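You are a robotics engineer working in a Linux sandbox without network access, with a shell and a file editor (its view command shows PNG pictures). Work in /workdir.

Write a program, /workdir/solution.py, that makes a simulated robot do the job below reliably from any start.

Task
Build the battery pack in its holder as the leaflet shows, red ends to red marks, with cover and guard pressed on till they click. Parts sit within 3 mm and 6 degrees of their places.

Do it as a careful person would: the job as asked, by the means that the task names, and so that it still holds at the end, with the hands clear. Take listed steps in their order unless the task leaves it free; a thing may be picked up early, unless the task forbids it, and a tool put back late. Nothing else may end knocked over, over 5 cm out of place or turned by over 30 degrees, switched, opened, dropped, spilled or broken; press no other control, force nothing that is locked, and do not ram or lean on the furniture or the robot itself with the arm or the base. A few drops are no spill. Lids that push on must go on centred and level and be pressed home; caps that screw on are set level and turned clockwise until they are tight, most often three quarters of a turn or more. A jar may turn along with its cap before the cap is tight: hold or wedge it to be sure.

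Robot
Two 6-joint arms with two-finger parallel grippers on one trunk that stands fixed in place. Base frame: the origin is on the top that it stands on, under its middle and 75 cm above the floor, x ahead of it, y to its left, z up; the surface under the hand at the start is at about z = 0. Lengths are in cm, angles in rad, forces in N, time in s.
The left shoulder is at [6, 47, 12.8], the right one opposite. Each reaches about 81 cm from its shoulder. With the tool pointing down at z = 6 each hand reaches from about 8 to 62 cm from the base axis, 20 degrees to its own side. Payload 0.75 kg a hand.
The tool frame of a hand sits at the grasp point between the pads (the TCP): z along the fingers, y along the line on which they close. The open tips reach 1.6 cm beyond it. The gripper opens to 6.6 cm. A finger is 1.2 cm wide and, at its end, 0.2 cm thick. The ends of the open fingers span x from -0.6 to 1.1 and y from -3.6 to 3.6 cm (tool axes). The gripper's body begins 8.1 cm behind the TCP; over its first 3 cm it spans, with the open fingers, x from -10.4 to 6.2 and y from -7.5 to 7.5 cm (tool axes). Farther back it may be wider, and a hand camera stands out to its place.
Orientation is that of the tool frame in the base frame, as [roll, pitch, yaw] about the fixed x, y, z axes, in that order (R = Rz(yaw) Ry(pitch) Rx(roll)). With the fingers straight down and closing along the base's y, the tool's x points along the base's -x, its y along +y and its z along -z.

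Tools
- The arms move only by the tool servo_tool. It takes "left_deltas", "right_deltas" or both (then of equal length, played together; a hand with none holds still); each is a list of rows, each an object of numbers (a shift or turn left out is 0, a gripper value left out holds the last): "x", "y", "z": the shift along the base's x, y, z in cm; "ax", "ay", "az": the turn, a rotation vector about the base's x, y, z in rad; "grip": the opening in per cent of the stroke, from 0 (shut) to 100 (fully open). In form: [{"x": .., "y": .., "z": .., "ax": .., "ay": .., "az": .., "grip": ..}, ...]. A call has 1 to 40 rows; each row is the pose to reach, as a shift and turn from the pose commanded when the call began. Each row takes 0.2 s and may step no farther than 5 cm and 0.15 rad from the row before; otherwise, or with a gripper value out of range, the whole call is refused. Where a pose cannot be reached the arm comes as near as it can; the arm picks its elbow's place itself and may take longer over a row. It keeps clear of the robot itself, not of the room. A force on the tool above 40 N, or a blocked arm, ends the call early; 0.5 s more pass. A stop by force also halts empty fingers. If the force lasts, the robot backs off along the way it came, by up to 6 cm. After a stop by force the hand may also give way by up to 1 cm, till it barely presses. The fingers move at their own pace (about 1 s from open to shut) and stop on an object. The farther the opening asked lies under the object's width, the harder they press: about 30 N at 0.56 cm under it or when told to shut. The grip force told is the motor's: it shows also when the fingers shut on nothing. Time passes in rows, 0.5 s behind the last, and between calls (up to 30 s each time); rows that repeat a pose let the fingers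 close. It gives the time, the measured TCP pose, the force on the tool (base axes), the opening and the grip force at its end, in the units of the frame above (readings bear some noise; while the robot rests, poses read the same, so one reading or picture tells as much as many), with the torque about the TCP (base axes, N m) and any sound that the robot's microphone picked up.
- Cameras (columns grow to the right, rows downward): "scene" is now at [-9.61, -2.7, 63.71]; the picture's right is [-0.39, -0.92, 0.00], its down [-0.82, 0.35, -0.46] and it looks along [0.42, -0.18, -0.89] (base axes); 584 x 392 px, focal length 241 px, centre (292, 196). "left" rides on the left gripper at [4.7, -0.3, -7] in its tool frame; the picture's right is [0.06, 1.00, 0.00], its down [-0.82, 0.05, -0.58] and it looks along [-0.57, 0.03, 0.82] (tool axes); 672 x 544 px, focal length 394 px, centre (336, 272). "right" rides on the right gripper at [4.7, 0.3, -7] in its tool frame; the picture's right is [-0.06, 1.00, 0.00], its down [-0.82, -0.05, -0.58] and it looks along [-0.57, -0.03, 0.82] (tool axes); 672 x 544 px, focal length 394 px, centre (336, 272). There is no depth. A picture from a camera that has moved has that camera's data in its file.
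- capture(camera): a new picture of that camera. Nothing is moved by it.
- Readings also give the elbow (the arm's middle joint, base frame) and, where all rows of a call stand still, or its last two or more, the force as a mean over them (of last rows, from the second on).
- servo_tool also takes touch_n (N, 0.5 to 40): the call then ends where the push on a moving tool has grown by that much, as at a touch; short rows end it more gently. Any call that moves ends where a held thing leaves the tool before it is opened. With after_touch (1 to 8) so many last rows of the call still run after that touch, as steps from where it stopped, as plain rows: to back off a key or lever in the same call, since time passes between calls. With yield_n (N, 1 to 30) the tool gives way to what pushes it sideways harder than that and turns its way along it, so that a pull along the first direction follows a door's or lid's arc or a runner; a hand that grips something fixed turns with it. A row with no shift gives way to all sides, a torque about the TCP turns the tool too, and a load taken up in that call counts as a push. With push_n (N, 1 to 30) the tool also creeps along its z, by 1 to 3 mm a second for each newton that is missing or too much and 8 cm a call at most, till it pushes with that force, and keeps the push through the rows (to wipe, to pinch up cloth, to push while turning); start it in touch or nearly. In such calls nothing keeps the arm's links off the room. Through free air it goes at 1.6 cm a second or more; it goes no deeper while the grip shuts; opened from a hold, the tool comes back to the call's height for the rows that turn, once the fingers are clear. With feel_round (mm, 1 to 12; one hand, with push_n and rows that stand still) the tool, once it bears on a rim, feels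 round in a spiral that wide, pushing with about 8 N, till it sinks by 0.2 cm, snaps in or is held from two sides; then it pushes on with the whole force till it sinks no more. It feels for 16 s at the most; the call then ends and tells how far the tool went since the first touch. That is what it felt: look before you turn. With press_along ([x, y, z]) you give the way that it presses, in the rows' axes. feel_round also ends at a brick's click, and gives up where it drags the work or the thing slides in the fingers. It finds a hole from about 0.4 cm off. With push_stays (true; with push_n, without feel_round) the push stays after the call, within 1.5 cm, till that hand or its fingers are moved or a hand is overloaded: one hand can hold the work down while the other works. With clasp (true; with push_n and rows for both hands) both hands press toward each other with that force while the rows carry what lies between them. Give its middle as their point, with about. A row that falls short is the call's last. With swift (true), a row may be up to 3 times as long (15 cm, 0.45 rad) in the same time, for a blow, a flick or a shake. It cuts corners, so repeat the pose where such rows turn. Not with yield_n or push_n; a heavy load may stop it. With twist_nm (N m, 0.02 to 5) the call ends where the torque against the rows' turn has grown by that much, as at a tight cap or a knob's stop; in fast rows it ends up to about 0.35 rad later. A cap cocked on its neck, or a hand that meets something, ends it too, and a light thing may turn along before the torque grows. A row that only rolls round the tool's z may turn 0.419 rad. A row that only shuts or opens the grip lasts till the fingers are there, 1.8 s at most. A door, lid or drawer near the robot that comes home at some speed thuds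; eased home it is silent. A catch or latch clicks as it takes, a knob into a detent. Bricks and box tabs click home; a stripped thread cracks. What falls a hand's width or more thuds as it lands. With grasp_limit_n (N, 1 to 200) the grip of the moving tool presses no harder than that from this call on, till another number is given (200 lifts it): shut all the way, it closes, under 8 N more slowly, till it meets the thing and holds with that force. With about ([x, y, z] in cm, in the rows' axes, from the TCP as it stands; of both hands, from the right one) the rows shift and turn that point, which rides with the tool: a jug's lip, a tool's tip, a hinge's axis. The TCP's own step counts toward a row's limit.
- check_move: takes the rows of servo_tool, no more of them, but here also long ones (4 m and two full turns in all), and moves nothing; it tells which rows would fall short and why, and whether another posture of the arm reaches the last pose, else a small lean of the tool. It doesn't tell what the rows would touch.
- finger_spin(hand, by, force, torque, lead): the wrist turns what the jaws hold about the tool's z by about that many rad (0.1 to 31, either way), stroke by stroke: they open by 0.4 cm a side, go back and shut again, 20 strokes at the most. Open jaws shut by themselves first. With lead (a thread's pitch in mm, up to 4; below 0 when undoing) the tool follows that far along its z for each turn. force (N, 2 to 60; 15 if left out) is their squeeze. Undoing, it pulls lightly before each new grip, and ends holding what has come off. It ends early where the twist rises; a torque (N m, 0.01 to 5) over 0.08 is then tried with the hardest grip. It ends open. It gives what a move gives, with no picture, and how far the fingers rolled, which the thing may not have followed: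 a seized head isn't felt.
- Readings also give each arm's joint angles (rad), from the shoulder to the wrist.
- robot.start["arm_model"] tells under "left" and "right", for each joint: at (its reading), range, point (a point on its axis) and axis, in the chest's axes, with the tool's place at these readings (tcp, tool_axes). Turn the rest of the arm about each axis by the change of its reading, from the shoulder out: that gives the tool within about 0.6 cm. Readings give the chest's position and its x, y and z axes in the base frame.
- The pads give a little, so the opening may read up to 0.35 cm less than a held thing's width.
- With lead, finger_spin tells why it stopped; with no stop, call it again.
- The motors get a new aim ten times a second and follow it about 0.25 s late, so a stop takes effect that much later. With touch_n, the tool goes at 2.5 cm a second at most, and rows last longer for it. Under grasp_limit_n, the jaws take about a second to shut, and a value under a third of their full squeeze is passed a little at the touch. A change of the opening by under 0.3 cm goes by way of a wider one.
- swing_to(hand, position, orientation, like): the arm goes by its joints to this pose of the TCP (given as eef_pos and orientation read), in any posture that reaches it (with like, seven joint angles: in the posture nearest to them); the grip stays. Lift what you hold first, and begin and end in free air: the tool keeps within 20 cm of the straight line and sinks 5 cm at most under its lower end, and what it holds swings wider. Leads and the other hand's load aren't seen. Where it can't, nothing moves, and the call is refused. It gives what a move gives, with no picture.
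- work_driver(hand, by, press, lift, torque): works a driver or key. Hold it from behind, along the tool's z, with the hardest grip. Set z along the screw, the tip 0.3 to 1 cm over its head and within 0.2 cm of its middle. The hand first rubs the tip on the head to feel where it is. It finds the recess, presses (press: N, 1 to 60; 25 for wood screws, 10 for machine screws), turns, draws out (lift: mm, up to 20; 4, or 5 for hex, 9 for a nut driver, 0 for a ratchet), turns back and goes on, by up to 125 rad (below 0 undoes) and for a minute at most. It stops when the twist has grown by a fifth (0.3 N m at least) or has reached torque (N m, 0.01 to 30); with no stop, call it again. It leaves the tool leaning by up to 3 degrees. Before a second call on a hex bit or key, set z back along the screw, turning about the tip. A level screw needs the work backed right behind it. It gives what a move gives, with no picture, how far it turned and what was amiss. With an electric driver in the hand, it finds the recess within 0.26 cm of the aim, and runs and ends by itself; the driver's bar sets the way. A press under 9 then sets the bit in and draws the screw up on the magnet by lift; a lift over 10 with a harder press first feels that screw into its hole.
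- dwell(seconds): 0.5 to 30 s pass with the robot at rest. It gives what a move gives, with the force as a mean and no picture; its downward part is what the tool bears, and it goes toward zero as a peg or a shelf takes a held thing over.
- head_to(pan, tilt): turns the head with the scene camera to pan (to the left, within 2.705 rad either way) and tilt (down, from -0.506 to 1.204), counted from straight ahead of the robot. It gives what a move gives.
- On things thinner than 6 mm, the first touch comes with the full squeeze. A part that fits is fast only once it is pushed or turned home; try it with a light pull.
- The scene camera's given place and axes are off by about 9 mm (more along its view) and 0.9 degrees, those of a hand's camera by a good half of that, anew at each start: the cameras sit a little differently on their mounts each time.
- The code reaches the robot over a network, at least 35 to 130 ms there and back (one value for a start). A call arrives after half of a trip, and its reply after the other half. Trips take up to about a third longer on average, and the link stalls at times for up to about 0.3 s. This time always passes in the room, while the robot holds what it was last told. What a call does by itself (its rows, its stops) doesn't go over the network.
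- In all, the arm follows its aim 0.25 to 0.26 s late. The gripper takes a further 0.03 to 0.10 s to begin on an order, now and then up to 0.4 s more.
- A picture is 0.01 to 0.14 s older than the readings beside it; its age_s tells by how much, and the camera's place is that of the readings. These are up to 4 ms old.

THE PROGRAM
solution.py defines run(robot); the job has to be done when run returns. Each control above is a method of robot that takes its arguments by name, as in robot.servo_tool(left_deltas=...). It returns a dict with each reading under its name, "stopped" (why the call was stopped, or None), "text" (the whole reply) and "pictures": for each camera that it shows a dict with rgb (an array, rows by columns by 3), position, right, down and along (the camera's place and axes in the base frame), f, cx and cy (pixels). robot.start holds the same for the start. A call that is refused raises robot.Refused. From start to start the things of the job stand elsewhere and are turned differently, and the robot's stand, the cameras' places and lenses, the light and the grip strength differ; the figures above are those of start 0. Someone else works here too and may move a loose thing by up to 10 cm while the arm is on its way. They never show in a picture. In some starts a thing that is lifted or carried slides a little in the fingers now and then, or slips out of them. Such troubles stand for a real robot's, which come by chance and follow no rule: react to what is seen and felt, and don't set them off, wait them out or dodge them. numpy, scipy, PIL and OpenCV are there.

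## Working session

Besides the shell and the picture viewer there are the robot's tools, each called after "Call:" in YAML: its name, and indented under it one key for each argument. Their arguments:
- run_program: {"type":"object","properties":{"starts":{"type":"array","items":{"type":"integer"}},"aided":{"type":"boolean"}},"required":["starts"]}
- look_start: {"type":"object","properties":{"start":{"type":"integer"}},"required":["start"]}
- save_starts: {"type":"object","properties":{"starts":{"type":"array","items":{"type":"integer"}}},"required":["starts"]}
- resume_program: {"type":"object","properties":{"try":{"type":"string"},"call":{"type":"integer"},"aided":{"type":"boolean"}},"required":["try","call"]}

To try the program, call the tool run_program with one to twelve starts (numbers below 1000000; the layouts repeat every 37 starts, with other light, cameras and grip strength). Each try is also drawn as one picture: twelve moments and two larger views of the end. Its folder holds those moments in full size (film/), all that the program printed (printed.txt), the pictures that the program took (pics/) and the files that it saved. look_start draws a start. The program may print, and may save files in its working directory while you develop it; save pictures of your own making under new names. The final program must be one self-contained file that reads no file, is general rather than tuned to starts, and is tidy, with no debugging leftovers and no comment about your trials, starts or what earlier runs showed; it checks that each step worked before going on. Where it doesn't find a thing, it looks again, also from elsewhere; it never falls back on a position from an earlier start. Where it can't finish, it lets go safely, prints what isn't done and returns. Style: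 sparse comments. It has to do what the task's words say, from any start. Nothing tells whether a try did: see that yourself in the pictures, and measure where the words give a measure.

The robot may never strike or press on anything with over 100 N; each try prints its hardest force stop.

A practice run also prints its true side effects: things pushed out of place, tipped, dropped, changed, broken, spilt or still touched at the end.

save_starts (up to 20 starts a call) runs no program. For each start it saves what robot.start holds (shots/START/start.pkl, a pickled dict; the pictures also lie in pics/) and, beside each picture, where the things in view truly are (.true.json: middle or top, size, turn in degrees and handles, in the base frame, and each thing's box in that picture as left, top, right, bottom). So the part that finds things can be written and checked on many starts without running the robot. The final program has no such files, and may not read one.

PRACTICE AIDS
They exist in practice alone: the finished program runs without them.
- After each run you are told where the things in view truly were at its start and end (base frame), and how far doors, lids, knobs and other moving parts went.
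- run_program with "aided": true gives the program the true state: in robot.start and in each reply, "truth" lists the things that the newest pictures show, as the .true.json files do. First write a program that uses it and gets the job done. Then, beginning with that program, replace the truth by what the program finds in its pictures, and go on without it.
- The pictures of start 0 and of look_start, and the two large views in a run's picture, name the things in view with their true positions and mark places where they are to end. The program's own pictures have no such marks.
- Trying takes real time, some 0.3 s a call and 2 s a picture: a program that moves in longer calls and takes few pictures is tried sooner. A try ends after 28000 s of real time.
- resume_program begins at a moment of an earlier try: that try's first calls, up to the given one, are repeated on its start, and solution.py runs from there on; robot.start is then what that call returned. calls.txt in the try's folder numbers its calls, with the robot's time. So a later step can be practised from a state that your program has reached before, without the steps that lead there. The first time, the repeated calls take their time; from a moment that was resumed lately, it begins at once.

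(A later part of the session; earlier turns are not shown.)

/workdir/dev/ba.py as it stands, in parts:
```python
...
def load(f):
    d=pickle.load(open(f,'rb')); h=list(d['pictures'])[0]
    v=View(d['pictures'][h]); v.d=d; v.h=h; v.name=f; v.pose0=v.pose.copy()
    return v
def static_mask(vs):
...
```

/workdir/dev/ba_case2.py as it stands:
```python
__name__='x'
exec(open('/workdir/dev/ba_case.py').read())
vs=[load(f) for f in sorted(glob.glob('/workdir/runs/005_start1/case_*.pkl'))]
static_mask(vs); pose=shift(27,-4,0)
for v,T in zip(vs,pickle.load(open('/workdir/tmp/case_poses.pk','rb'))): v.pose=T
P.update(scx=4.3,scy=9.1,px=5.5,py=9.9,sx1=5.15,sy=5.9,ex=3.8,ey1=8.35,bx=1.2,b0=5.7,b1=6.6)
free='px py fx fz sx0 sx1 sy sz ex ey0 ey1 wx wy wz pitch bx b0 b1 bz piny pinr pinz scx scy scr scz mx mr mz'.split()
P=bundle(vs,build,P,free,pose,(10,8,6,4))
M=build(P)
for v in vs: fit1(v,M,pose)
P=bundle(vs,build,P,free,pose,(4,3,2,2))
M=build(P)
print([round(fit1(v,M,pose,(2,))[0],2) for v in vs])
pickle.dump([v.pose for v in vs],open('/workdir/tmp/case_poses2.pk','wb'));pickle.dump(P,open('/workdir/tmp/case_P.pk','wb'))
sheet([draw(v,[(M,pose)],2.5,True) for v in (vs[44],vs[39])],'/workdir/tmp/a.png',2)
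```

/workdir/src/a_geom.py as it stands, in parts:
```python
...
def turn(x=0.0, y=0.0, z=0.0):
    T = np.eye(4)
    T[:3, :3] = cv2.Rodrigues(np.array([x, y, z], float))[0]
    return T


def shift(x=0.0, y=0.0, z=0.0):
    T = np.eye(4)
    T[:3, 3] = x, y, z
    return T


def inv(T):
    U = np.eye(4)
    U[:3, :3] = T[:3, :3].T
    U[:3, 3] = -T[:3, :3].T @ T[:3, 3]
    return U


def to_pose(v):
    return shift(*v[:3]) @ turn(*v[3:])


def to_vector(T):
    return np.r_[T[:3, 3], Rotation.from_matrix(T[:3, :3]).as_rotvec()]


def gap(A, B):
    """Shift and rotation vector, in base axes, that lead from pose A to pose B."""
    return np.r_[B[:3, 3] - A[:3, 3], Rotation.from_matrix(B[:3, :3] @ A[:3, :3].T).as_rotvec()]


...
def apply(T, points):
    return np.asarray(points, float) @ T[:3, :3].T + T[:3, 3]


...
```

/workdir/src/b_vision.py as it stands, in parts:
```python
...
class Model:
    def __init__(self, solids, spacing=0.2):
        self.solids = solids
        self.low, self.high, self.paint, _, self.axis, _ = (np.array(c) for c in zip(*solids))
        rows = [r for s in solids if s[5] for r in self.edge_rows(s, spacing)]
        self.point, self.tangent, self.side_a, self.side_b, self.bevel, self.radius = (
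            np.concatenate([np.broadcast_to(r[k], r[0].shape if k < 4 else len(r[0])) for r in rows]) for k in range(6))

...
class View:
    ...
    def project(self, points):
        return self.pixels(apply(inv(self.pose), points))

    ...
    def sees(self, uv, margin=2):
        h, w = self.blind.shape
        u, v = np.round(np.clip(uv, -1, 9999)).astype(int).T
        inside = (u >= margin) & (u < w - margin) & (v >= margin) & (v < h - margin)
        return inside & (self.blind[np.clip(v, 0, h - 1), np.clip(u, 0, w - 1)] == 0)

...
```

View /workdir/tmp/a.png

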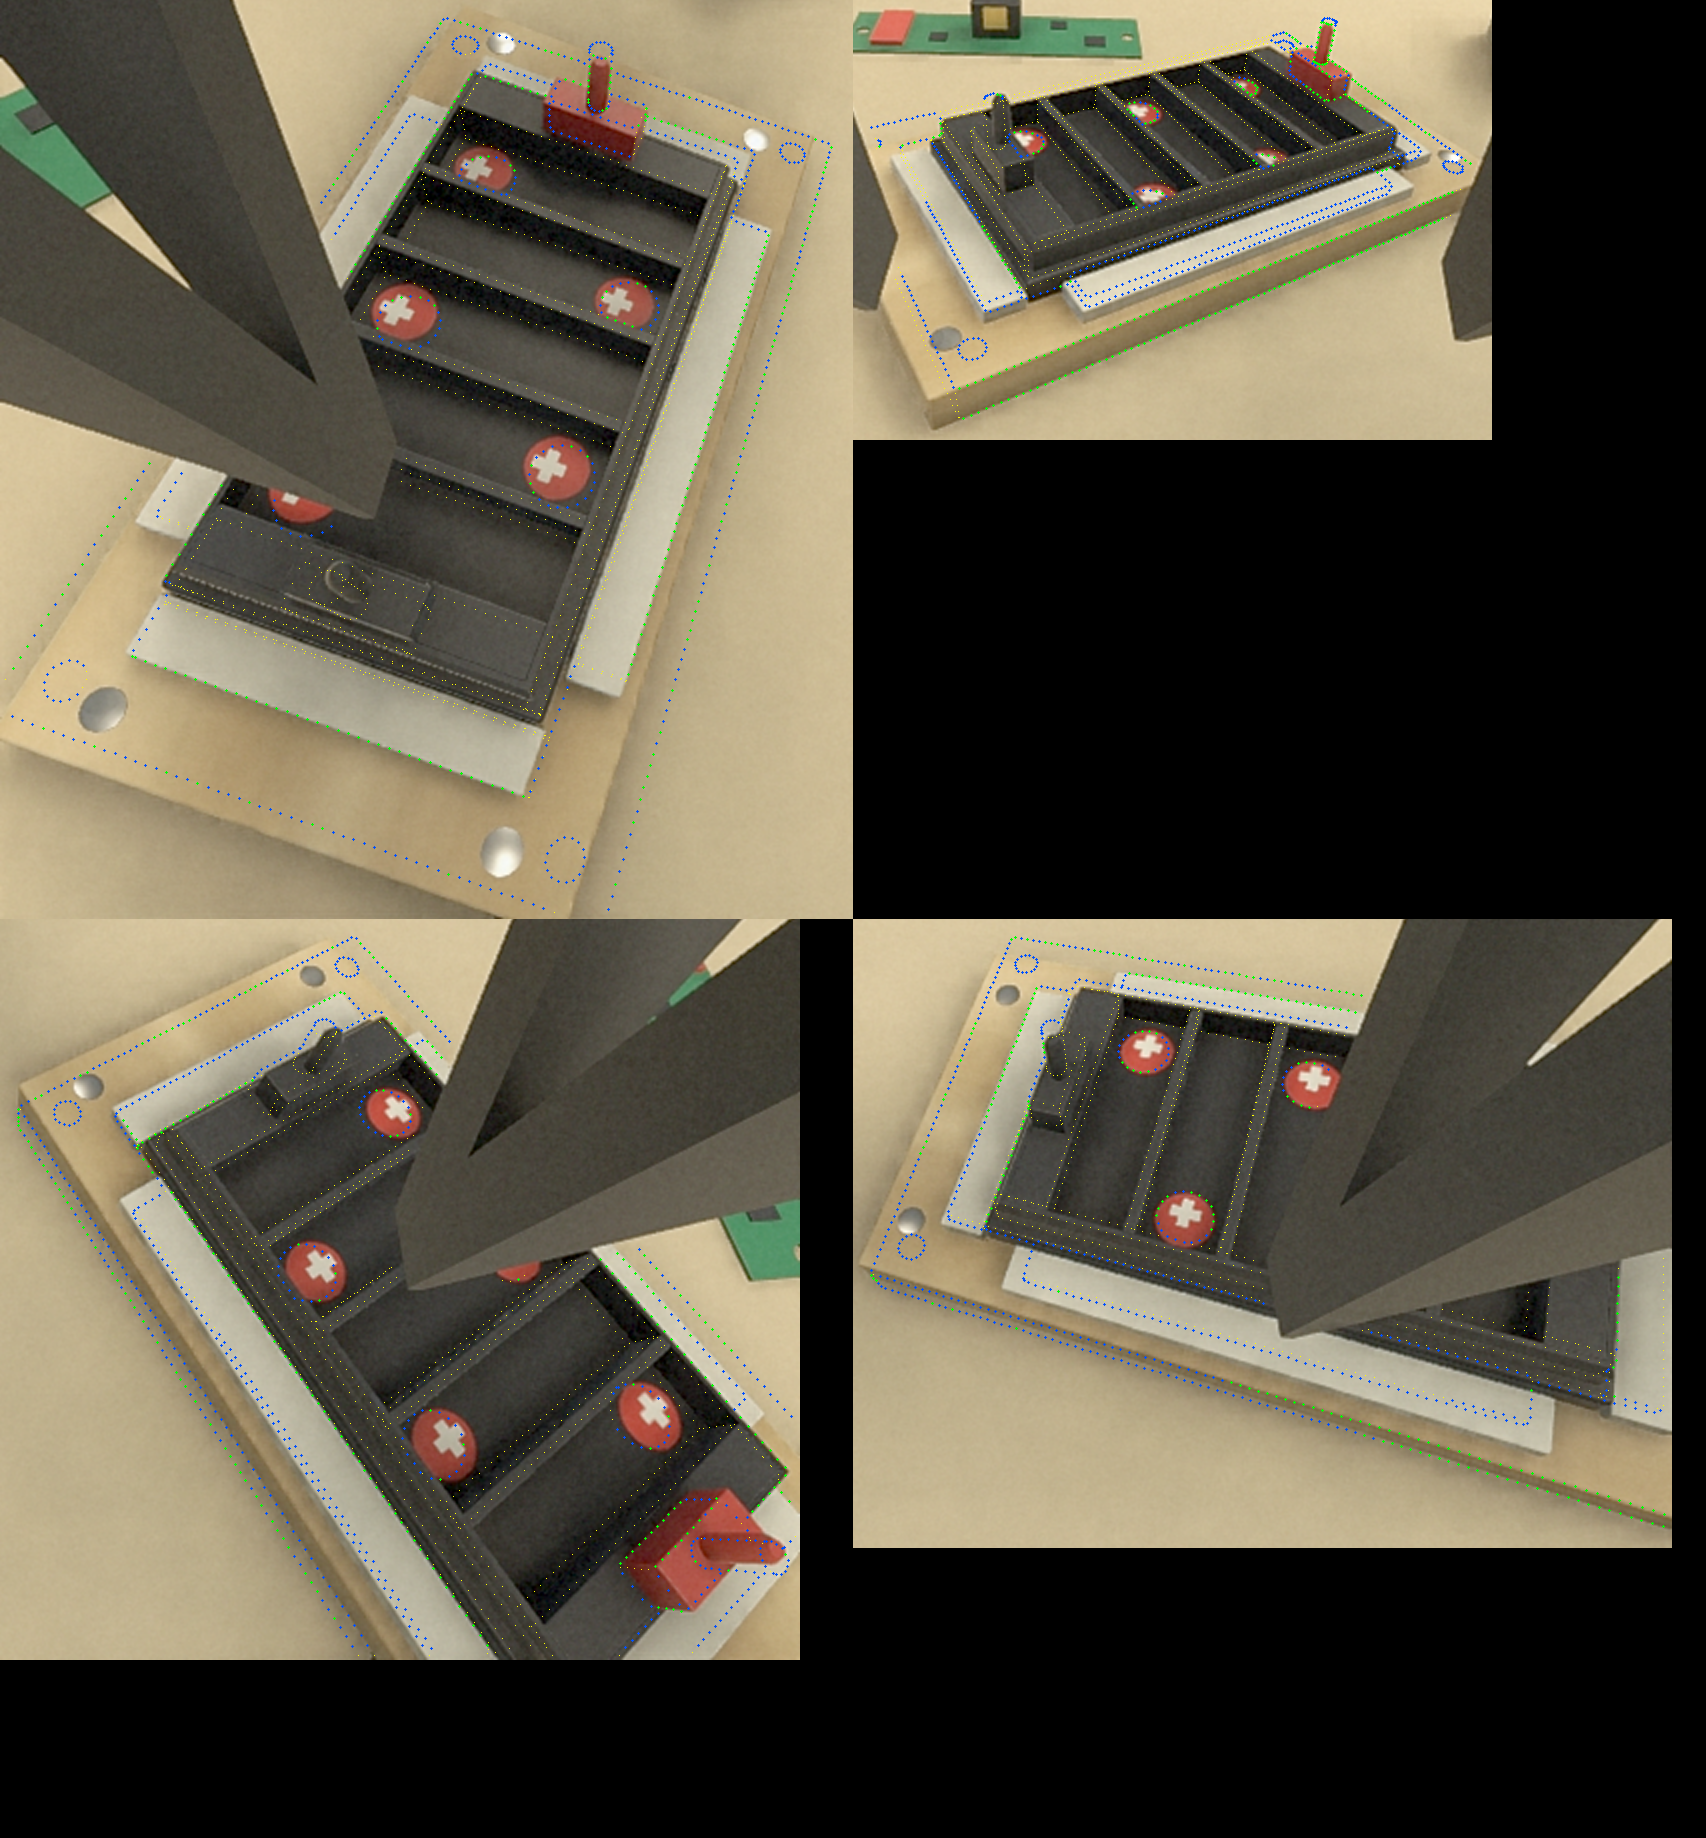

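```bash
cd /workdir && sed -i 's/spacing=0.2)/spacing=0.197)/' src/b_vision.py && time python3 dev/ba_case2.py
```

```text
reach 10 median 0.352 inl 0.715 33055
reach 8 median 0.237 inl 0.794 34501
reach 6 median 0.221 inl 0.814 34117
reach 4 median 0.19 inl 0.871 32052
px=5.548(0.002) py=10.306(0.005) fx=3.921(0.002) fz=1.866(0.008) sx0=3.958(0.002) sx1=5.145(0.002) sy=6.119(0.003) sz=1.673(0.003) ex=3.947(0.002) ey0=7.133(0.003) ey1=8.313(0.003) wx=3.440(0.004) wy=6.606(0.005) wz=2.907(0.005) pitch=2.209(0.001) bx=1.186(0.003) b0=5.581(0.003) b1=6.485(0.003) bz=3.857(0.005) piny=6.016(0.004) pinr=0.229(0.002) pinz=5.202(0.007) scx=3.955(0.003) scy=9.323(0.004) scr=0.398(0.002) scz=0.010(0.005) mx=2.286(0.002) mr=0.702(0.001) mz=2.064(0.005)
reach 4 median 0.188 inl 0.874 32197
reach 3 median 0.19 inl 0.902 31653
reach 2 median 0.158 inl 0.949 29169
reach 2 median 0.158 inl 0.941 30104
px=5.539(0.003) py=10.292(0.005) fx=3.925(0.002) fz=1.831(0.009) sx0=3.952(0.002) sx1=5.139(0.002) sy=6.111(0.003) sz=1.669(0.004) ex=3.942(0.003) ey0=7.123(0.003) ey1=8.302(0.003) wx=3.435(0.004) wy=6.598(0.005) wz=2.899(0.006) pitch=2.206(0.001) bx=1.186(0.003) b0=5.573(0.003) b1=6.476(0.003) bz=3.852(0.006) piny=6.009(0.004) pinr=0.234(0.002) pinz=5.155(0.009) scx=3.949(0.003) scy=9.311(0.004) scr=0.397(0.002) scz=0.007(0.006) mx=2.282(0.002) mr=0.700(0.001) mz=2.061(0.005)
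[np.float64(0.85), np.float64(0.79), np.float64(0.71), np.float64(0.82), np.float64(0.71), np.float64(0.64), np.float64(0.75), np.float64(0.74), np.float64(0.74), np.float64(0.7), np.float64(0.7), np.float64(0.72), np.float64(0.69), np.float64(0.86), np.float64(0.75), np.float64(0.8), np.float64(0.83), np.float64(0.8), np.float64(0.75), np.float64(0.81), np.float64(0.81), np.float64(0.79), np.float64(0.71), np.float64(0.79), np.float64(0.78), np.float64(0.87), np.float64(0.83), np.float64(0.64), np.float64(0.7), np.float64(0.74), np.float64(0.7), np.float64(0.71), np.float64(0.9), np.float64(0.88), np.float64(0.78), np.float64(0.78), np.float64(0.75), np.float64(0.74), np.float64(0.72), np.float64(0.76), np.float64(0.89), np.float64(0.8), np.float64(0.76), np.float64(0.74), np.float64(0.85), np.float64(0.85), np.float64(0.62), np.float64(0.67)]
real	1m21.944s
user	1m20.752s
sys	0m0.877s
```

```bash
cd /workdir && cat > dev/t1.py <<'EOF'
__name__='x'
exec(open('/workdir/dev/ba_case.py').read())
vs=[load(f) for f in sorted(glob.glob('/workdir/runs/005_start1/case_*.pkl'))]
static_mask(vs); pose=shift(27,-4,0)
for v,T in zip(vs,pickle.load(open('/workdir/tmp/case_poses2.pk','rb'))): v.pose=T
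P=pickle.load(open('/workdir/tmp/case_P.pk','rb'))
# rectified top views at the wall's top
def ortho(v,z,x0,x1,y0,y1,s=80):
    X,Y=np.meshgrid(np.arange(x1,x0,-1/s),np.arange(y1,y0,-1/s),indexing='ij')
    uv=v.project(apply(pose,np.dstack([X,Y,X*0+z]))).astype('f4')
    im=cv2.remap(v.rgb,uv[...,0],uv[...,1],cv2.INTER_CUBIC); ok=v.sees(uv.reshape(-1,2)).reshape(X.shape)
    return im,ok
acc=[ortho(v,2.9,-4.5,4.5,-7.5,7.5) for v in vs]
m=sum(i*o[...,None] for i,o in acc)/sum(o for i,o in acc)[...,None]
Image.fromarray((255*np.clip(m/120,0,1)**0.8).astype('u1')).save('/workdir/tmp/a.png')
g=m[...,1]
ys=np.arange(7.5,-7.5,-1/80);xs=np.arange(4.5,-4.5,-1/80)
py=g[np.abs(xs)<0.9].mean(0); px=g[:,np.abs(np.abs(ys)-2.2)<0.5].mean(1)
for a,p in((ys,py),(xs,px)):
    d=np.gradient(ndimage.gaussian_filter1d(p,1)); k=[i for i in range(1,len(d)-1) if abs(d[i])>0.25 and abs(d[i])>=abs(d[i-1]) and abs(d[i])>abs(d[i+1])]
    print([(round(float(a[i]),2),round(float(d[i]),1)) for i in k])
EOF
python3 dev/t1.py
```

```text
[(7.4, -0.9), (7.19, -3.1), (7.1, -2.2), (6.92, -2.1), (6.75, -1.5), (6.69, 0.3), (6.61, -1.6), (6.5, 2.1), (6.41, -1.0), (6.21, -0.4), (5.96, -0.5), (5.61, 0.3), (5.55, -0.4), (5.42, 1.4), (5.35, -2.0), (4.87, 0.3), (3.79, -0.3), (3.56, -0.3), (3.44, 3.8), (3.35, -0.4), (3.24, 1.1), (3.16, -5.7), (3.06, 0.3), (2.79, 0.5), (2.57, 0.3), (1.91, -0.3), (1.71, -0.3), (1.37, -0.3), (1.24, 4.3), (1.15, -0.4), (1.04, 0.7), (0.96, -4.6), (0.86, 0.3), (0.62, 0.3), (-0.1, -0.3), (-0.23, -0.4), (-0.35, -0.3), (-0.48, -0.3), (-0.98, 4.8), (-1.06, -0.3), (-1.24, -3.8), (-2.18, -0.3), (-2.41, -0.4), (-3.18, 5.6), (-3.28, -0.3), (-3.38, 0.7), (-3.45, -5.5), (-3.55, 0.3), (-5.2, 0.6), (-5.39, 1.3), (-5.56, 1.5), (-5.65, -0.3), (-5.75, 1.0), (-5.93, 0.3), (-6.01, 0.6), (-6.11, 0.3),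 (-6.2, 0.3), (-6.31, 1.0), (-6.41, 1.6), (-6.49, -3.6), (-6.6, 1.7), (-6.68, -0.9), (-6.75, 0.9), (-6.86, 3.3), (-6.99, 1.9), (-7.06, 2.1), (-7.2, 2.4), (-7.33, 0.8), (-7.45, 3.6)]
[(4.47, 0.6), (4.32, 0.4), (4.14, -0.6), (3.97, -2.1), (3.84, 0.8), (3.71, -3.7), (3.64, 0.7), (3.59, -2.0), (3.54, 0.3), (3.44, -11.1), (3.32, -6.0), (3.19, 0.9), (3.07, 0.3), (2.85, 0.3), (-1.15, 0.3), (-1.51, 0.9), (-1.66, 1.3), (-1.88, 2.3), (-2.03, 1.5), (-2.13, -1.3), (-2.23, 0.3), (-2.36, -1.2), (-2.49, -1.3), (-2.66, -1.0), (-2.75, -0.5), (-2.85, -1.1), (-2.98, -0.8), (-3.18, -1.2), (-3.31, 6.0), (-3.39, -0.3), (-3.45, 2.0), (-3.59, 1.4), (-3.71, 3.3), (-3.85, 1.5), (-3.96, 1.8), (-4.11, 2.2), (-4.28, 1.1), (-4.45, 1.5)]
```

View /workdir/tmp/a.png

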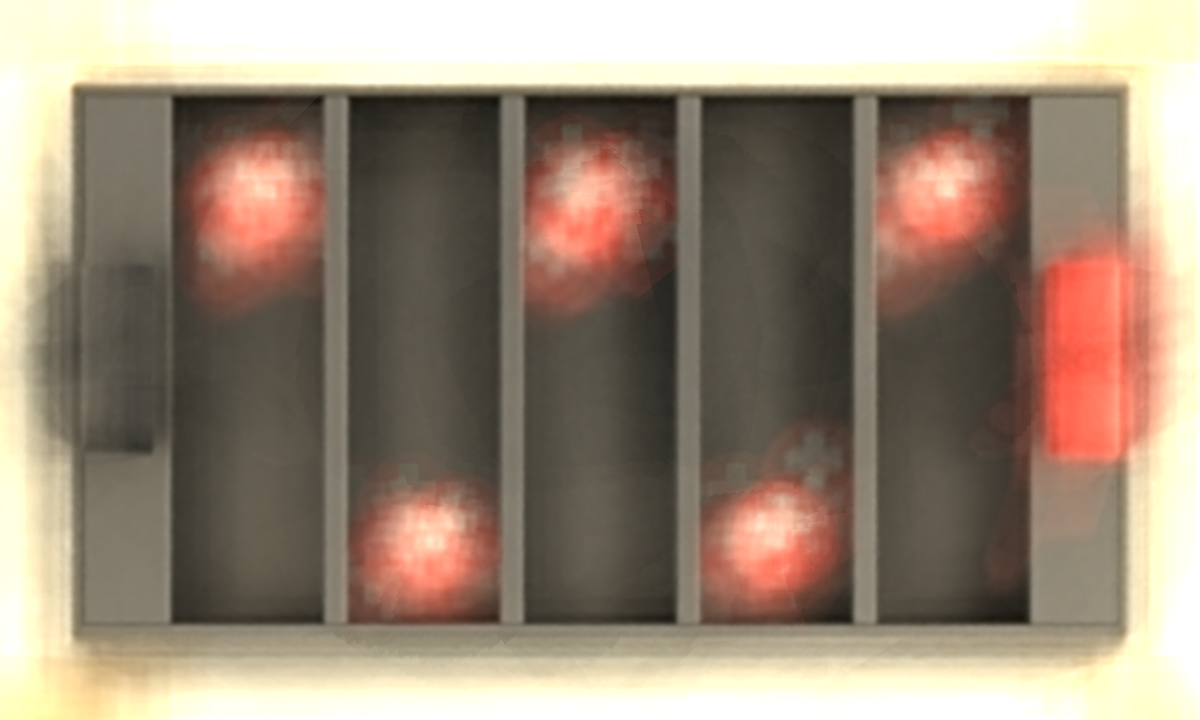

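```bash
cd /workdir && cat > dev/armfit.py <<'EOF'
exec(open('/workdir/dev/ba.py').read())
from scipy.optimize import least_squares
def chain(h,q):
    s=1 if h=='right' else -1
    F=[shift(6,-47*s,12.8)@turn(z=s*q[0])]
    F.append(F[-1]@turn(y=q[1])); F.append(F[-1]@shift(6,0,30)@turn(y=q[2]))
    F.append(F[-1]@shift(z=20)@turn(z=s*q[3])); F.append(F[-1]@shift(z=10)@turn(y=q[4])); F.append(F[-1]@turn(z=s*q[5])); F.append(F[-1]@shift(z=19.97))
    return F
def tcp(d,h):
    T=shift(*d[h+'_eef_pos']);T[:3,:3]=Rotation.from_euler('xyz',d[h+'_orientation']).as_matrix();return T
if __name__=='__main__':
  vs=[load(f) for f in sorted(glob.glob('/workdir/runs/005_start1/case_*.pkl'))]
  for v,T in zip(vs,pickle.load(open('/workdir/tmp/case_poses2.pk','rb'))): v.pose=T
  for h in('left','right'):
    w=[v for v in vs if v.h==h]
    X0=to_pose(np.mean([to_vector(inv(tcp(v.d,h))@v.pose0) for v in w],0)); print(to_vector(X0))
    Q=np.array([np.delete(v.d[h+'_joint angles'],2) for v in w])
    for v,q in zip(w,Q):
        g=gap(tcp(v.d,h),v.pose@inv(X0)); a=(1 if h=='right' else -1)*q[0]; A=turn(z=-a)[:3,:3]
        print(q.round(2),(A@g[:3]).round(2),np.degrees(A@g[3:]).round(1), 'tool',(tcp(v.d,h)[:3,:3].T@g[:3]).round(2),np.degrees(tcp(v.d,h)[:3,:3].T@g[3:]).round(1))
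EOF
python3 dev/armfit.py
```

```text
[ 4.754 -0.283 -6.933 -0.49  -0.462  1.461]
[ 1.34  0.45  1.41 -0.08  1.19  1.38] [ 0.23 -0.09  0.02] [-1.8 -0.3  1. ] tool [ 0.03 -0.24 -0.  ] [ 0.6  1.6 -1.2]
[1.14 0.53 1.01 0.25 1.68 0.87] [ 0.24 -0.25 -0.07] [-1.2 -0.4  0.4] tool [ 0.01 -0.33  0.11] [ 1.2  0.7 -0.2]
[1.08 0.95 0.3  0.37 2.18 0.78] [ 0.17 -0.27 -0.09] [-1.1 -1.  -0. ] tool [-0.03 -0.31  0.11] [ 1.3 -0.2  0.6]
[1.26 0.1  1.74 0.02 1.07 0.49] [ 0.38 -0.26  0.05] [-1.2 -0.5  1. ] tool [-0.21 -0.41  0.05] [ 1.1 -0.  -1.2]
[ 1.28  0.42  1.18 -0.1   1.54  0.24] [ 0.28 -0.35 -0.17] [-1.2 -0.8  0.6] tool [-0.18 -0.42  0.13] [ 1.4 -0.4 -0.7]
[ 1.16  0.74  0.85  0.12  1.78 -0.16] [ 0.2  -0.53 -0.13] [-0.9 -0.9  0.5] tool [-0.32 -0.46  0.15] [ 0.8 -1.1 -0.2]
[ 1.14  1.04  0.28  0.1   2.17 -0.35] [ 0.25 -0.53  0.13] [-0.9 -1.8  0.2] tool [-0.39 -0.43 -0.16] [ 0.1 -2.   0.3]
[ 1.37  0.81  0.66 -0.28  1.92 -0.46] [ 0.06 -0.47 -0.41] [-1.  -1.   0.2] tool [-0.35 -0.46  0.24] [ 0.6 -1.3 -0.2]
[ 1.31  0.9   0.3  -0.24  2.11 -0.81] [-0.01 -0.53 -0.38] [-1.  -1.3 -0. ] tool [-0.43 -0.42  0.26] [-0.1 -1.7 -0. ]
[ 0.98  0.38  1.54  0.33  1.14 -1.49] [ 0.05 -0.56  0.23] [-1.4 -1.1  1.3] tool [-0.6  -0.06 -0.05] [-1.2 -1.6 -1.1]
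[ 1.33  0.54  0.95 -0.3   1.74 -0.81] [-0.   -0.57 -0.4 ] [-1.1 -1.4  0.2] tool [-0.47 -0.46  0.21] [-0.1 -1.7 -0.5]
[ 1.25  0.58  1.12 -0.12  1.46 -0.55] [ 0.11 -0.58 -0.29] [-1.1 -1.4  0.7] tool [-0.42 -0.45  0.22] [ 0.2 -1.6 -0.9]
[ 1.22  0.41  1.22 -0.01  1.56 -0.28] [ 0.19 -0.53 -0.22] [-1.2 -1.2  0.7] tool [-0.34 -0.45  0.21] [ 0.8 -1.5 -0.6]
[ 1.34  0.07  1.97 -0.19  0.76  0.21] [ 0.37 -0.3   0.07] [-1.3 -0.8  1.3] tool [-0.35 -0.33  0.02] [ 0.8 -0.5 -1.8]
[ 1.28  0.93  0.3  -0.02  2.14  0.33] [ 0.16 -0.28 -0.25] [-1.1 -0.5 -0. ] tool [-0.11 -0.34  0.21] [ 1.2 -0.1  0.2]
[ 1.48  0.12  1.87 -0.33  0.9   1.02] [ 0.34 -0.23  0.05] [-1.4 -0.4  1.3] tool [-0.07 -0.41 -0.01] [ 0.6  0.7 -1.7]
[ 1.38  0.39  1.52 -0.21  1.22  1.11] [ 0.3  -0.17 -0.1 ] [-1.4 -0.4  1.2] tool [ 0.01 -0.36  0.07] [ 0.8  1.2 -1.3]
[1.25 0.38 1.58 0.14 1.06 1.17] [ 0.36 -0.1   0.09] [-1.7 -0.   1.1] tool [-0.02 -0.38 -0.03] [ 0.7  1.4 -1.3]
[1.23 0.66 0.92 0.12 1.74 1.54] [ 0.09 -0.02 -0.06] [-2.1 -0.2  0.5] tool [ 0.01 -0.1   0.04] [ 0.4  2.1 -0.1]
[ 1.31  0.49  1.36 -0.04  1.25  1.92] [ 0.08 -0.04 -0.04] [-2.  -0.3  1. ] tool [ 0.06 -0.06  0.04] [-0.4  1.9 -1.1]
[ 1.31  0.36  1.46 -0.03  1.15  2.22] [ 0.01 -0.02 -0.04] [-2.2 -0.4  0.9] tool [0.02 0.01 0.04] [-0.9  1.8 -1.3]
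[ 1.31  0.99  0.25 -0.02  2.01  2.38] [-0.13 -0.04 -0.19] [-2.  -0.3  0.2] tool [-0.05  0.1   0.2 ] [-1.2  1.6  0. ]
[ 1.31  0.67  0.92 -0.06  1.66  2.7 ] [-0.21 -0.09 -0.1 ] [-2.4 -0.5  0.8] tool [-0.13  0.17  0.12] [-2.   1.4 -0.6]
[ 1.31  1.    0.25 -0.1   2.06  2.74] [-0.19 -0.1  -0.31] [-1.8 -0.2  0.4] tool [-0.08  0.17  0.33] [-1.7  0.8 -0.1]
[ 4.724  0.293 -7.025 -0.469 -0.498  1.576]
[1.04 0.24 1.53 0.31 1.34 0.95] [-0.07  0.23  0.65] [ 4.3 -0.6 -2.6] tool [ 0.38  0.18 -0.55] [-3.4  2.9  2.5]
[ 1.32 -0.01  1.9  -0.1   1.08  1.08] [-0.24  0.23  0.28] [ 4.5 -1.2 -3. ] tool [ 0.27 -0.06 -0.34] [-2.7  2.9  3.9]
[ 1.26  0.27  1.5  -0.    1.41  0.69] [-0.15  0.28  0.43] [ 4.4 -0.8 -2.8] tool [ 0.31  0.1  -0.42] [-4.   2.2  2.6]
[1.09 0.38 1.28 0.14 1.78 0.22] [-0.13  0.2   0.43] [ 4.2 -0.5 -2.3] tool [ 0.29  0.2  -0.34] [-4.7  0.3  0.9]
[ 1.08  0.6   0.82  0.08  2.08 -0.05] [-0.23 -0.05  0.26] [ 4.2 -0.5 -1.5] tool [ 0.31 -0.02 -0.17] [-4.4 -0.9 -0.1]
[ 1.11  0.64  1.02 -0.09  1.85 -0.34] [-0.09  0.22  0.08] [ 4.  -0.6 -2.2] tool [ 0.04  0.24 -0.06] [-4.1 -1.9  0.7]
[ 1.25  0.73  0.68 -0.32  2.18 -0.57] [-0.25 -0.08 -0.02] [ 3.8 -0.9 -1.5] tool [0.21 0.04 0.14] [-3.4 -2.4 -0.2]
[ 1.    0.28  1.53 -0.06  1.37 -1.  ] [0.08 0.36 0.16] [ 4.1 -0.4 -2.8] tool [-0.34  0.13 -0.19] [-2.1 -3.7  2.7]
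[ 0.79  0.55  1.14  0.16  1.65 -1.51] [0.14 0.4  0.37] [ 3.8  0.  -2.2] tool [-0.46 -0.04 -0.32] [-0.  -4.2  1.4]
[ 0.75  0.44  1.3   0.18  1.45 -1.87] [0.14 0.39 0.53] [ 3.8 -0.2 -2.4] tool [-0.42 -0.25 -0.46] [ 1.6 -3.5  2.2]
[ 0.92  0.13  1.72  0.02  1.13 -1.48] [0.19 0.36 0.33] [ 4.  -0.3 -2.8] tool [-0.39 -0.2  -0.28] [-0.  -3.5  3.4]
[ 1.17  0.37  1.49 -0.24  1.39 -0.85] [-0.02  0.34  0.01] [ 4.2 -0.6 -3. ] tool [-0.24  0.22 -0.09] [-2.8 -3.4  2.7]
[ 1.09  0.08  1.7  -0.18  1.35 -0.65] [-0.02  0.32  0.05] [ 4.3 -0.6 -2.7] tool [-0.17  0.25 -0.1 ] [-3.2 -2.8  2.9]
[ 1.16  0.85  0.57 -0.18  2.18 -0.41] [-0.25 -0.02  0.07] [ 4.  -0.7 -1.7] tool [0.25 0.07 0.06] [-3.9 -2.  -0.2]
[ 1.16  0.85  0.56 -0.18  2.19 -0.38] [-0.26 -0.03  0.07] [ 4.1 -0.7 -1.7] tool [0.26 0.05 0.06] [-4.  -2.  -0.2]
[ 1.13  0.7   1.01 -0.08  1.83 -0.04] [-0.14  0.19  0.23] [ 4.1 -0.6 -2.6] tool [ 0.21  0.18 -0.17] [-4.7 -0.7  0.8]
[ 1.27  0.09  1.92 -0.17  1.02  0.54] [-0.11  0.21  0.26] [ 4.3 -1.  -3.5] tool [ 0.14  0.12 -0.3 ] [-3.7  1.4  4.1]
[0.94 0.68 1.19 0.32 1.53 0.28] [0.12 0.22 0.59] [ 4.2 -0.2 -2.9] tool [ 0.14  0.37 -0.5 ] [-4.8  0.7  1.6]
[0.9  0.47 1.26 0.34 1.66 0.61] [-0.06  0.09  0.57] [ 4.2 -0.2 -2.5] tool [ 0.32  0.11 -0.48] [-4.2  2.1  1.2]
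[0.96 0.74 0.84 0.38 1.9  1.12] [-0.29  0.06  0.71] [ 4.  -0.4 -2. ] tool [ 0.49 -0.3  -0.5 ] [-2.9  3.4  0.3]
[ 1.42  0.67  1.03 -0.22  1.6   1.86] [-0.5   0.35  0.34] [ 3.7 -1.6 -2.2] tool [ 0.11 -0.61 -0.32] [-0.   4.2  1.9]
[ 1.35  0.78  0.89 -0.21  1.68  2.08] [-0.48  0.45  0.39] [ 4.  -1.6 -2.1] tool [ 0.04 -0.67 -0.37] [1.2 4.4 1.5]
[0.91 0.7  1.21 0.5  1.36 1.81] [0.   0.26 0.96] [ 4.1 -0.5 -3. ] tool [ 0.61 -0.31 -0.72] [-0.1  4.6  2.1]
[1.01 0.71 0.83 0.28 1.62 2.34] [-0.39  0.29  0.76] [ 3.9 -0.7 -1.9] tool [ 0.08 -0.63 -0.64] [1.8 3.7 1.5]
```

```bash
cd /workdir && cat > dev/armfit2.py <<'EOF'
__name__='x'
exec(open('/workdir/dev/armfit.py').read())
vs=[load(f) for f in sorted(glob.glob('/workdir/runs/005_start1/case_*.pkl'))]
for v,T in zip(vs,pickle.load(open('/workdir/tmp/case_poses2.pk','rb'))): v.pose=T
def grav(h,q):
    F=chain(h,q); cs=[(1,(2,0,20),.8),(2,(0,0,11),.3),(3,(0,0,6),.4),(4,(0,0,4),.15),(5,(0,0,10),.65)]
    ax=[2,1,1,2,1,2]; s=1 if h=='right' else -1; sg=[s,1,1,s,1,s]
    return np.array([sg[j]*sum(F[j][:3,ax[j]]@np.cross(apply(F[k],c)-F[j][:3,3],[0,0,-9.81*m])/100 for k,c,m in cs if k>=j) for j in range(6)])
for h in('left','right'):
    w=[v for v in vs if v.h==h]
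    X0=to_pose(np.mean([to_vector(inv(tcp(v.d,h))@v.pose0) for v in w],0))
    Q=np.array([np.delete(v.d[h+'_joint angles'],2) for v in w]); G=np.array([grav(h,q) for q in Q])
    D=np.sign(np.diff(np.vstack([Q[:1],Q]),axis=0))
    for name,use in (('off',(0,0,0,0)),('off+case',(1,0,0,0)),('+grav',(1,1,0,0)),('+backlash',(1,1,1,0)),('+scale',(1,1,1,1))):
        def res(x,raw=False):
            r=[]
            for v,q,g,dd in zip(w,Q,G,D):
                T=chain(h,q+x[:6]+use[1]*x[18:24]*g+use[2]*x[24:30]*dd)[-1]@X0@to_pose(x[6:12])
                C=shift(27,-4,0)@to_pose(x[12:18]*use[0]*[1,1,0,0,0,1])
                M=shift(-27,4,0)@v.pose; M[:3,3]*=1+use[3]*x[30]
                A=shift(0,0,12)
                r.append(gap(T@A,C@M@A))
            r=np.array(r)
            if raw: return r
            return np.r_[(r/[.03,.03,.03,.002,.002,.002]).ravel(),x[:6]/.1,x[6:9]/.5,x[9:12]/.01,x[12:15]/.2,x[15:18]/0.01,x[18:]/.02]
        x=least_squares(res,np.zeros(31)).x; r=res(x,1)
        print(h,name,'rms',r.std(0)[:3],np.degrees(r.std(0)[3:]))
        print('   dq',np.degrees(x[:6]).round(2),'cam',x[6:9],np.degrees(x[9:12]).round(2),'case',x[12:14],np.degrees(x[17]).round(2),'\n   c',np.degrees(x[18:24]).round(2),'bl',np.degrees(x[24:30]).round(2),x[30].round(4))
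    print(G.min(0),G.max(0))
EOF
python3 dev/armfit2.py
```

```text
left off rms [0.072 0.058 0.122] [0.196 0.222 0.122]
   dq [-0.27 -0.62  0.37  1.71 -0.45  0.4 ] cam [-0.207 -0.047  0.49 ] [-0.12  0.45  0.34] case [0. 0.] 0.0 
   c [0. 0. 0. 0. 0. 0.] bl [0. 0. 0. 0. 0. 0.] 0.0
left off+case rms [0.048 0.059 0.101] [0.211 0.194 0.132]
   dq [-0.29 -0.13 -0.13  1.73 -0.57  0.43] cam [-0.227  0.057  0.358] [-0.07  0.49  0.37] case [ 0.096 -0.25 ] 0.05 
   c [0. 0. 0. 0. 0. 0.] bl [0. 0. 0. 0. 0. 0.] 0.0
left +grav rms [0.05  0.055 0.097] [0.216 0.185 0.124]
   dq [-0.29 -0.38 -2.08  1.72 -0.44  0.44] cam [-0.226  0.024  0.398] [-0.06  0.48  0.36] case [ 0.092 -0.243] 0.06 
   c [-0.    0.03  0.52  0.18  0.39  0.  ] bl [0. 0. 0. 0. 0. 0.] 0.0
left +backlash rms [0.05  0.055 0.095] [0.214 0.187 0.125]
   dq [-0.29 -0.35 -2.04  1.72 -0.45  0.43] cam [-0.223  0.027  0.391] [-0.06  0.48  0.36] case [ 0.095 -0.249] 0.05 
   c [ 0.    0.03  0.5   0.17  0.24 -0.  ] bl [-0.01  0.01  0.03 -0.01 -0.01  0.03] 0.0
left +scale rms [0.053 0.051 0.084] [0.213 0.187 0.126]
   dq [-0.24 -0.45 -1.59  1.72 -0.48  0.4 ] cam [-0.211  0.096  0.104] [-0.06  0.49  0.37] case [ 0.124 -0.294] -0.02 
   c [ 0.    0.03  0.4   0.09  0.17 -0.  ] bl [-0.01  0.01  0.06 -0.    0.02  0.03] 0.0146
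[-0.     4.98   3.294 -0.196 -0.24  -0.   ] [-0.     9.036  3.715  0.2    0.23   0.   ]
right off rms [0.083 0.083 0.133] [0.191 0.172 0.103]
   dq [-1.16 -0.91  0.26  3.89  0.11  0.77] cam [-0.299 -0.068  0.309] [0.06 0.38 0.31] case [0. 0.] 0.0 
   c [0. 0. 0. 0. 0. 0.] bl [0. 0. 0. 0. 0. 0.] 0.0
right off+case rms [0.061 0.047 0.114] [0.174 0.137 0.104]
   dq [-1.13 -0.34 -0.56  3.92  0.17  0.9 ] cam [-0.284  0.007  0.261] [0.14 0.37 0.31] case [0.151 0.34 ] -0.08 
   c [0. 0. 0. 0. 0. 0.] bl [0. 0. 0. 0. 0. 0.] 0.0
right +grav rms [0.064 0.045 0.112] [0.177 0.132 0.104]
   dq [-1.12 -0.18 -1.84  3.92  0.1   0.91] cam [-0.285  0.03   0.231] [0.14 0.37 0.31] case [0.167 0.376] -0.09 
   c [ 0.   -0.01  0.35 -0.13 -0.35  0.  ] bl [0. 0. 0. 0. 0. 0.] 0.0
right +backlash rms [0.063 0.043 0.111] [0.171 0.13  0.106]
   dq [-1.12 -0.14 -1.85  3.92  0.13  0.92] cam [-0.283  0.03   0.232] [0.14 0.37 0.31] case [0.172 0.388] -0.1 
   c [ 0.   -0.01  0.34 -0.11 -0.3   0.  ] bl [-0.    0.04  0.07  0.01  0.06 -0.  ] 0.0
right +scale rms [0.056 0.045 0.111] [0.163 0.13  0.108]
   dq [-1.12 -0.22 -1.61  3.93  0.16  0.95] cam [-0.281  0.036  0.038] [0.15 0.38 0.31] case [0.172 0.398] -0.13 
   c [ 0.    0.    0.26 -0.06 -0.13  0.  ] bl [-0.    0.04  0.09  0.    0.07 -0.  ] 0.0085
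[ 0.     4.626  3.342 -0.309 -0.304 -0.   ] [0.    8.532 3.686 0.179 0.118 0.   ]
```

```bash
cd /workdir && cat > dev/armfit3.py <<'EOF'
src=open('/workdir/dev/armfit2.py').read()
exec(src[:src.index("for h in('left'")])
def chain2(h,q,e):
    s=1 if h=='right' else -1
    T=shift(6,-47*s,12.8)@to_pose(e[0])@turn(z=s*q[0])@to_pose(e[1])@turn(y=q[1])@shift(6,0,30)@to_pose(e[2])@turn(y=q[2])@shift(z=20)@to_pose(e[3])@turn(z=s*q[3])@shift(z=10)@to_pose(e[4])@turn(y=q[4])@to_pose(e[5])@turn(z=s*q[5])@shift(z=19.97)
    return T
for h in('left','right'):
    w=[v for v in vs if v.h==h]
    X0=to_pose(np.mean([to_vector(inv(tcp(v.d,h))@v.pose0) for v in w],0))
    Q=np.array([np.delete(v.d[h+'_joint angles'],2) for v in w]); G=np.array([grav(h,q) for q in Q])
    for name,use in (('base',(1,0,0,0)),('geom',(1,1,0,0)),('gain',(1,0,1,0)),('grav',(1,0,0,1)),('all',(1,1,1,1))):
        def res(x,raw=False):
            r=[];e=x[12:48].reshape(6,6).copy(); e[1:]*=use[1]
            for v,q,g in zip(w,Q,G):
                T=chain2(h,q+x[:6]+use[2]*x[48:54]*(q-Q.mean(0))+use[3]*x[54:60]*(g-G.mean(0)),e)@X0@to_pose(x[6:12])
                A=shift(0,0,12)
                r.append(gap(T@A,v.pose@A))
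            r=np.array(r)
            if raw: return r
            return np.r_[(r/[.03,.03,.03,.002,.002,.002]).ravel(),x[:6]/.1,x[6:9]/.5,x[9:12]/.01,(x[12:48].reshape(6,6)/[.3,.3,.3,.01,.01,.01]).ravel(),x[48:]/.03]
        x=least_squares(res,np.zeros(60)).x; r=res(x,1)
        print(h,name,'rms',r.std(0)[:3],np.degrees(r.std(0)[3:]))
        print('   dq',np.degrees(x[:6]).round(2),'cam',x[6:9],np.degrees(x[9:12]).round(2),'base',x[12:15],np.degrees(x[15:18]).round(2),'gain',x[48:54],'c',x[54:60])
        if name=='geom': print((x[18:48].reshape(5,6)*[1,1,1,57,57,57]).round(2))
EOF
python3 dev/armfit3.py
```

```text
left base rms [0.047 0.058 0.103] [0.216 0.19  0.115]
   dq [-0.24 -0.28 -0.15  1.66 -0.5   0.43] cam [-0.229  0.074  0.333] [-0.08  0.5   0.37] base [-0.066  0.248 -0.089] [0.06 0.12 0.  ] gain [0. 0. 0. 0. 0. 0.] c [0. 0. 0. 0. 0. 0.]
left geom rms [0.047 0.043 0.089] [0.205 0.186 0.073]
   dq [ 0.49 -0.53  0.07  1.45 -0.32  0.36] cam [-0.225  0.147  0.175] [-0.06  0.52  0.39] base [ 0.198 -0.084 -0.036] [ 0.21 -0.19 -0.  ] gain [0. 0. 0. 0. 0. 0.] c [0. 0. 0. 0. 0. 0.]
[[ 0.42  0.04 -0.04 -0.54 -0.01 -0.  ]
 [-0.06  0.04 -0.29 -0.45  0.    0.21]
 [ 0.17  0.04 -0.23 -0.33 -0.21 -0.01]
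 [-0.09  0.04 -0.23 -0.1  -0.   -0.01]
 [ 0.1   0.04  0.02 -0.26 -0.   -0.  ]]
left gain rms [0.051 0.043 0.089] [0.198 0.177 0.11 ]
   dq [-0.17 -1.28 -0.01  1.64 -0.4   0.49] cam [-0.224  0.22   0.073] [-0.09  0.47  0.35] base [-0.004  0.234 -0.523] [0.8  0.36 0.  ] gain [-0.002 -0.014 -0.016  0.008 -0.013  0.   ] c [0. 0. 0. 0. 0. 0.]
left grav rms [0.048 0.055 0.098] [0.217 0.178 0.108]
   dq [-0.24 -0.56 -0.3   1.65 -0.31  0.43] cam [-0.227  0.08   0.317] [-0.07  0.48  0.36] base [-0.064  0.23  -0.201] [0.29 0.19 0.  ] gain [-0. -0.  0. -0. -0.  0.] c [-0.     0.001  0.009 -0.003  0.005  0.   ]
left all rms [0.043 0.038 0.077] [0.185 0.159 0.073]
   dq [ 0.35 -1.97  0.71  1.42 -0.49  0.33] cam [-0.212  0.1    0.217] [-0.1   0.48  0.36] base [ 0.117 -0.006 -0.258] [ 1.26  0.28 -0.  ] gain [-0.007 -0.034 -0.012 -0.008 -0.011 -0.   ] c [-0.     0.006 -0.009 -0.035  0.01   0.   ]
right base rms [0.035 0.024 0.045] [0.091 0.104 0.079]
   dq [-0.97 -0.58 -0.55  3.32  0.19  1.05] cam [-0.245  0.011  0.267] [0.13 0.24 0.22] base [-0.199 -0.304 -0.045] [ 0.25  0.85 -0.01] gain [0. 0. 0. 0. 0. 0.] c [0. 0. 0. 0. 0. 0.]
right geom rms [0.03  0.024 0.034] [0.09  0.099 0.073]
   dq [-1.23 -0.71 -0.44  3.21  0.14  0.87] cam [-0.247  0.086  0.123] [0.13 0.23 0.21] base [-0.166 -0.228 -0.05 ] [ 0.25  0.83 -0.01] gain [0. 0. 0. 0. 0. 0.] c [0. 0. 0. 0. 0. 0.]
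[[ 0.12  0.09 -0.05  0.02 -0.01 -0.01]
 [-0.04  0.09 -0.17 -0.2  -0.   -0.08]
 [-0.08  0.09 -0.08 -0.17  0.09  0.03]
 [ 0.08 -0.03 -0.08  0.05  0.    0.03]
 [-0.12 -0.03  0.02 -0.23  0.    0.01]]
right gain rms [0.034 0.025 0.039] [0.093 0.108 0.078]
   dq [-0.95 -0.69 -0.46  3.33  0.12  1.06] cam [-0.241  0.035  0.214] [0.12 0.25 0.22] base [-0.177 -0.313 -0.076] [ 0.16  0.88 -0.01] gain [-0.    -0.004 -0.004  0.002 -0.002 -0.   ] c [0. 0. 0. 0. 0. 0.]
right grav rms [0.034 0.022 0.043] [0.093 0.107 0.077]
   dq [-0.96 -0.69 -0.63  3.33  0.15  1.05] cam [-0.242  0.038  0.227] [0.09 0.24 0.22] base [-0.217 -0.358 -0.025] [ 0.03  0.96 -0.01] gain [ 0. -0.  0. -0. -0. -0.] c [-0.    -0.    -0.    -0.006 -0.003  0.   ]
right all rms [0.029 0.02  0.032] [0.088 0.099 0.072]
   dq [-1.36 -0.55 -0.9   3.21  0.42  0.84] cam [-0.246  0.106  0.117] [0.09 0.23 0.2 ] base [-0.057  0.023  0.022] [ 0.14  0.89 -0.01] gain [0.008 0.006 0.007 0.005 0.006 0.001] c [-0.    -0.001  0.003  0.007 -0.004  0.   ]
```

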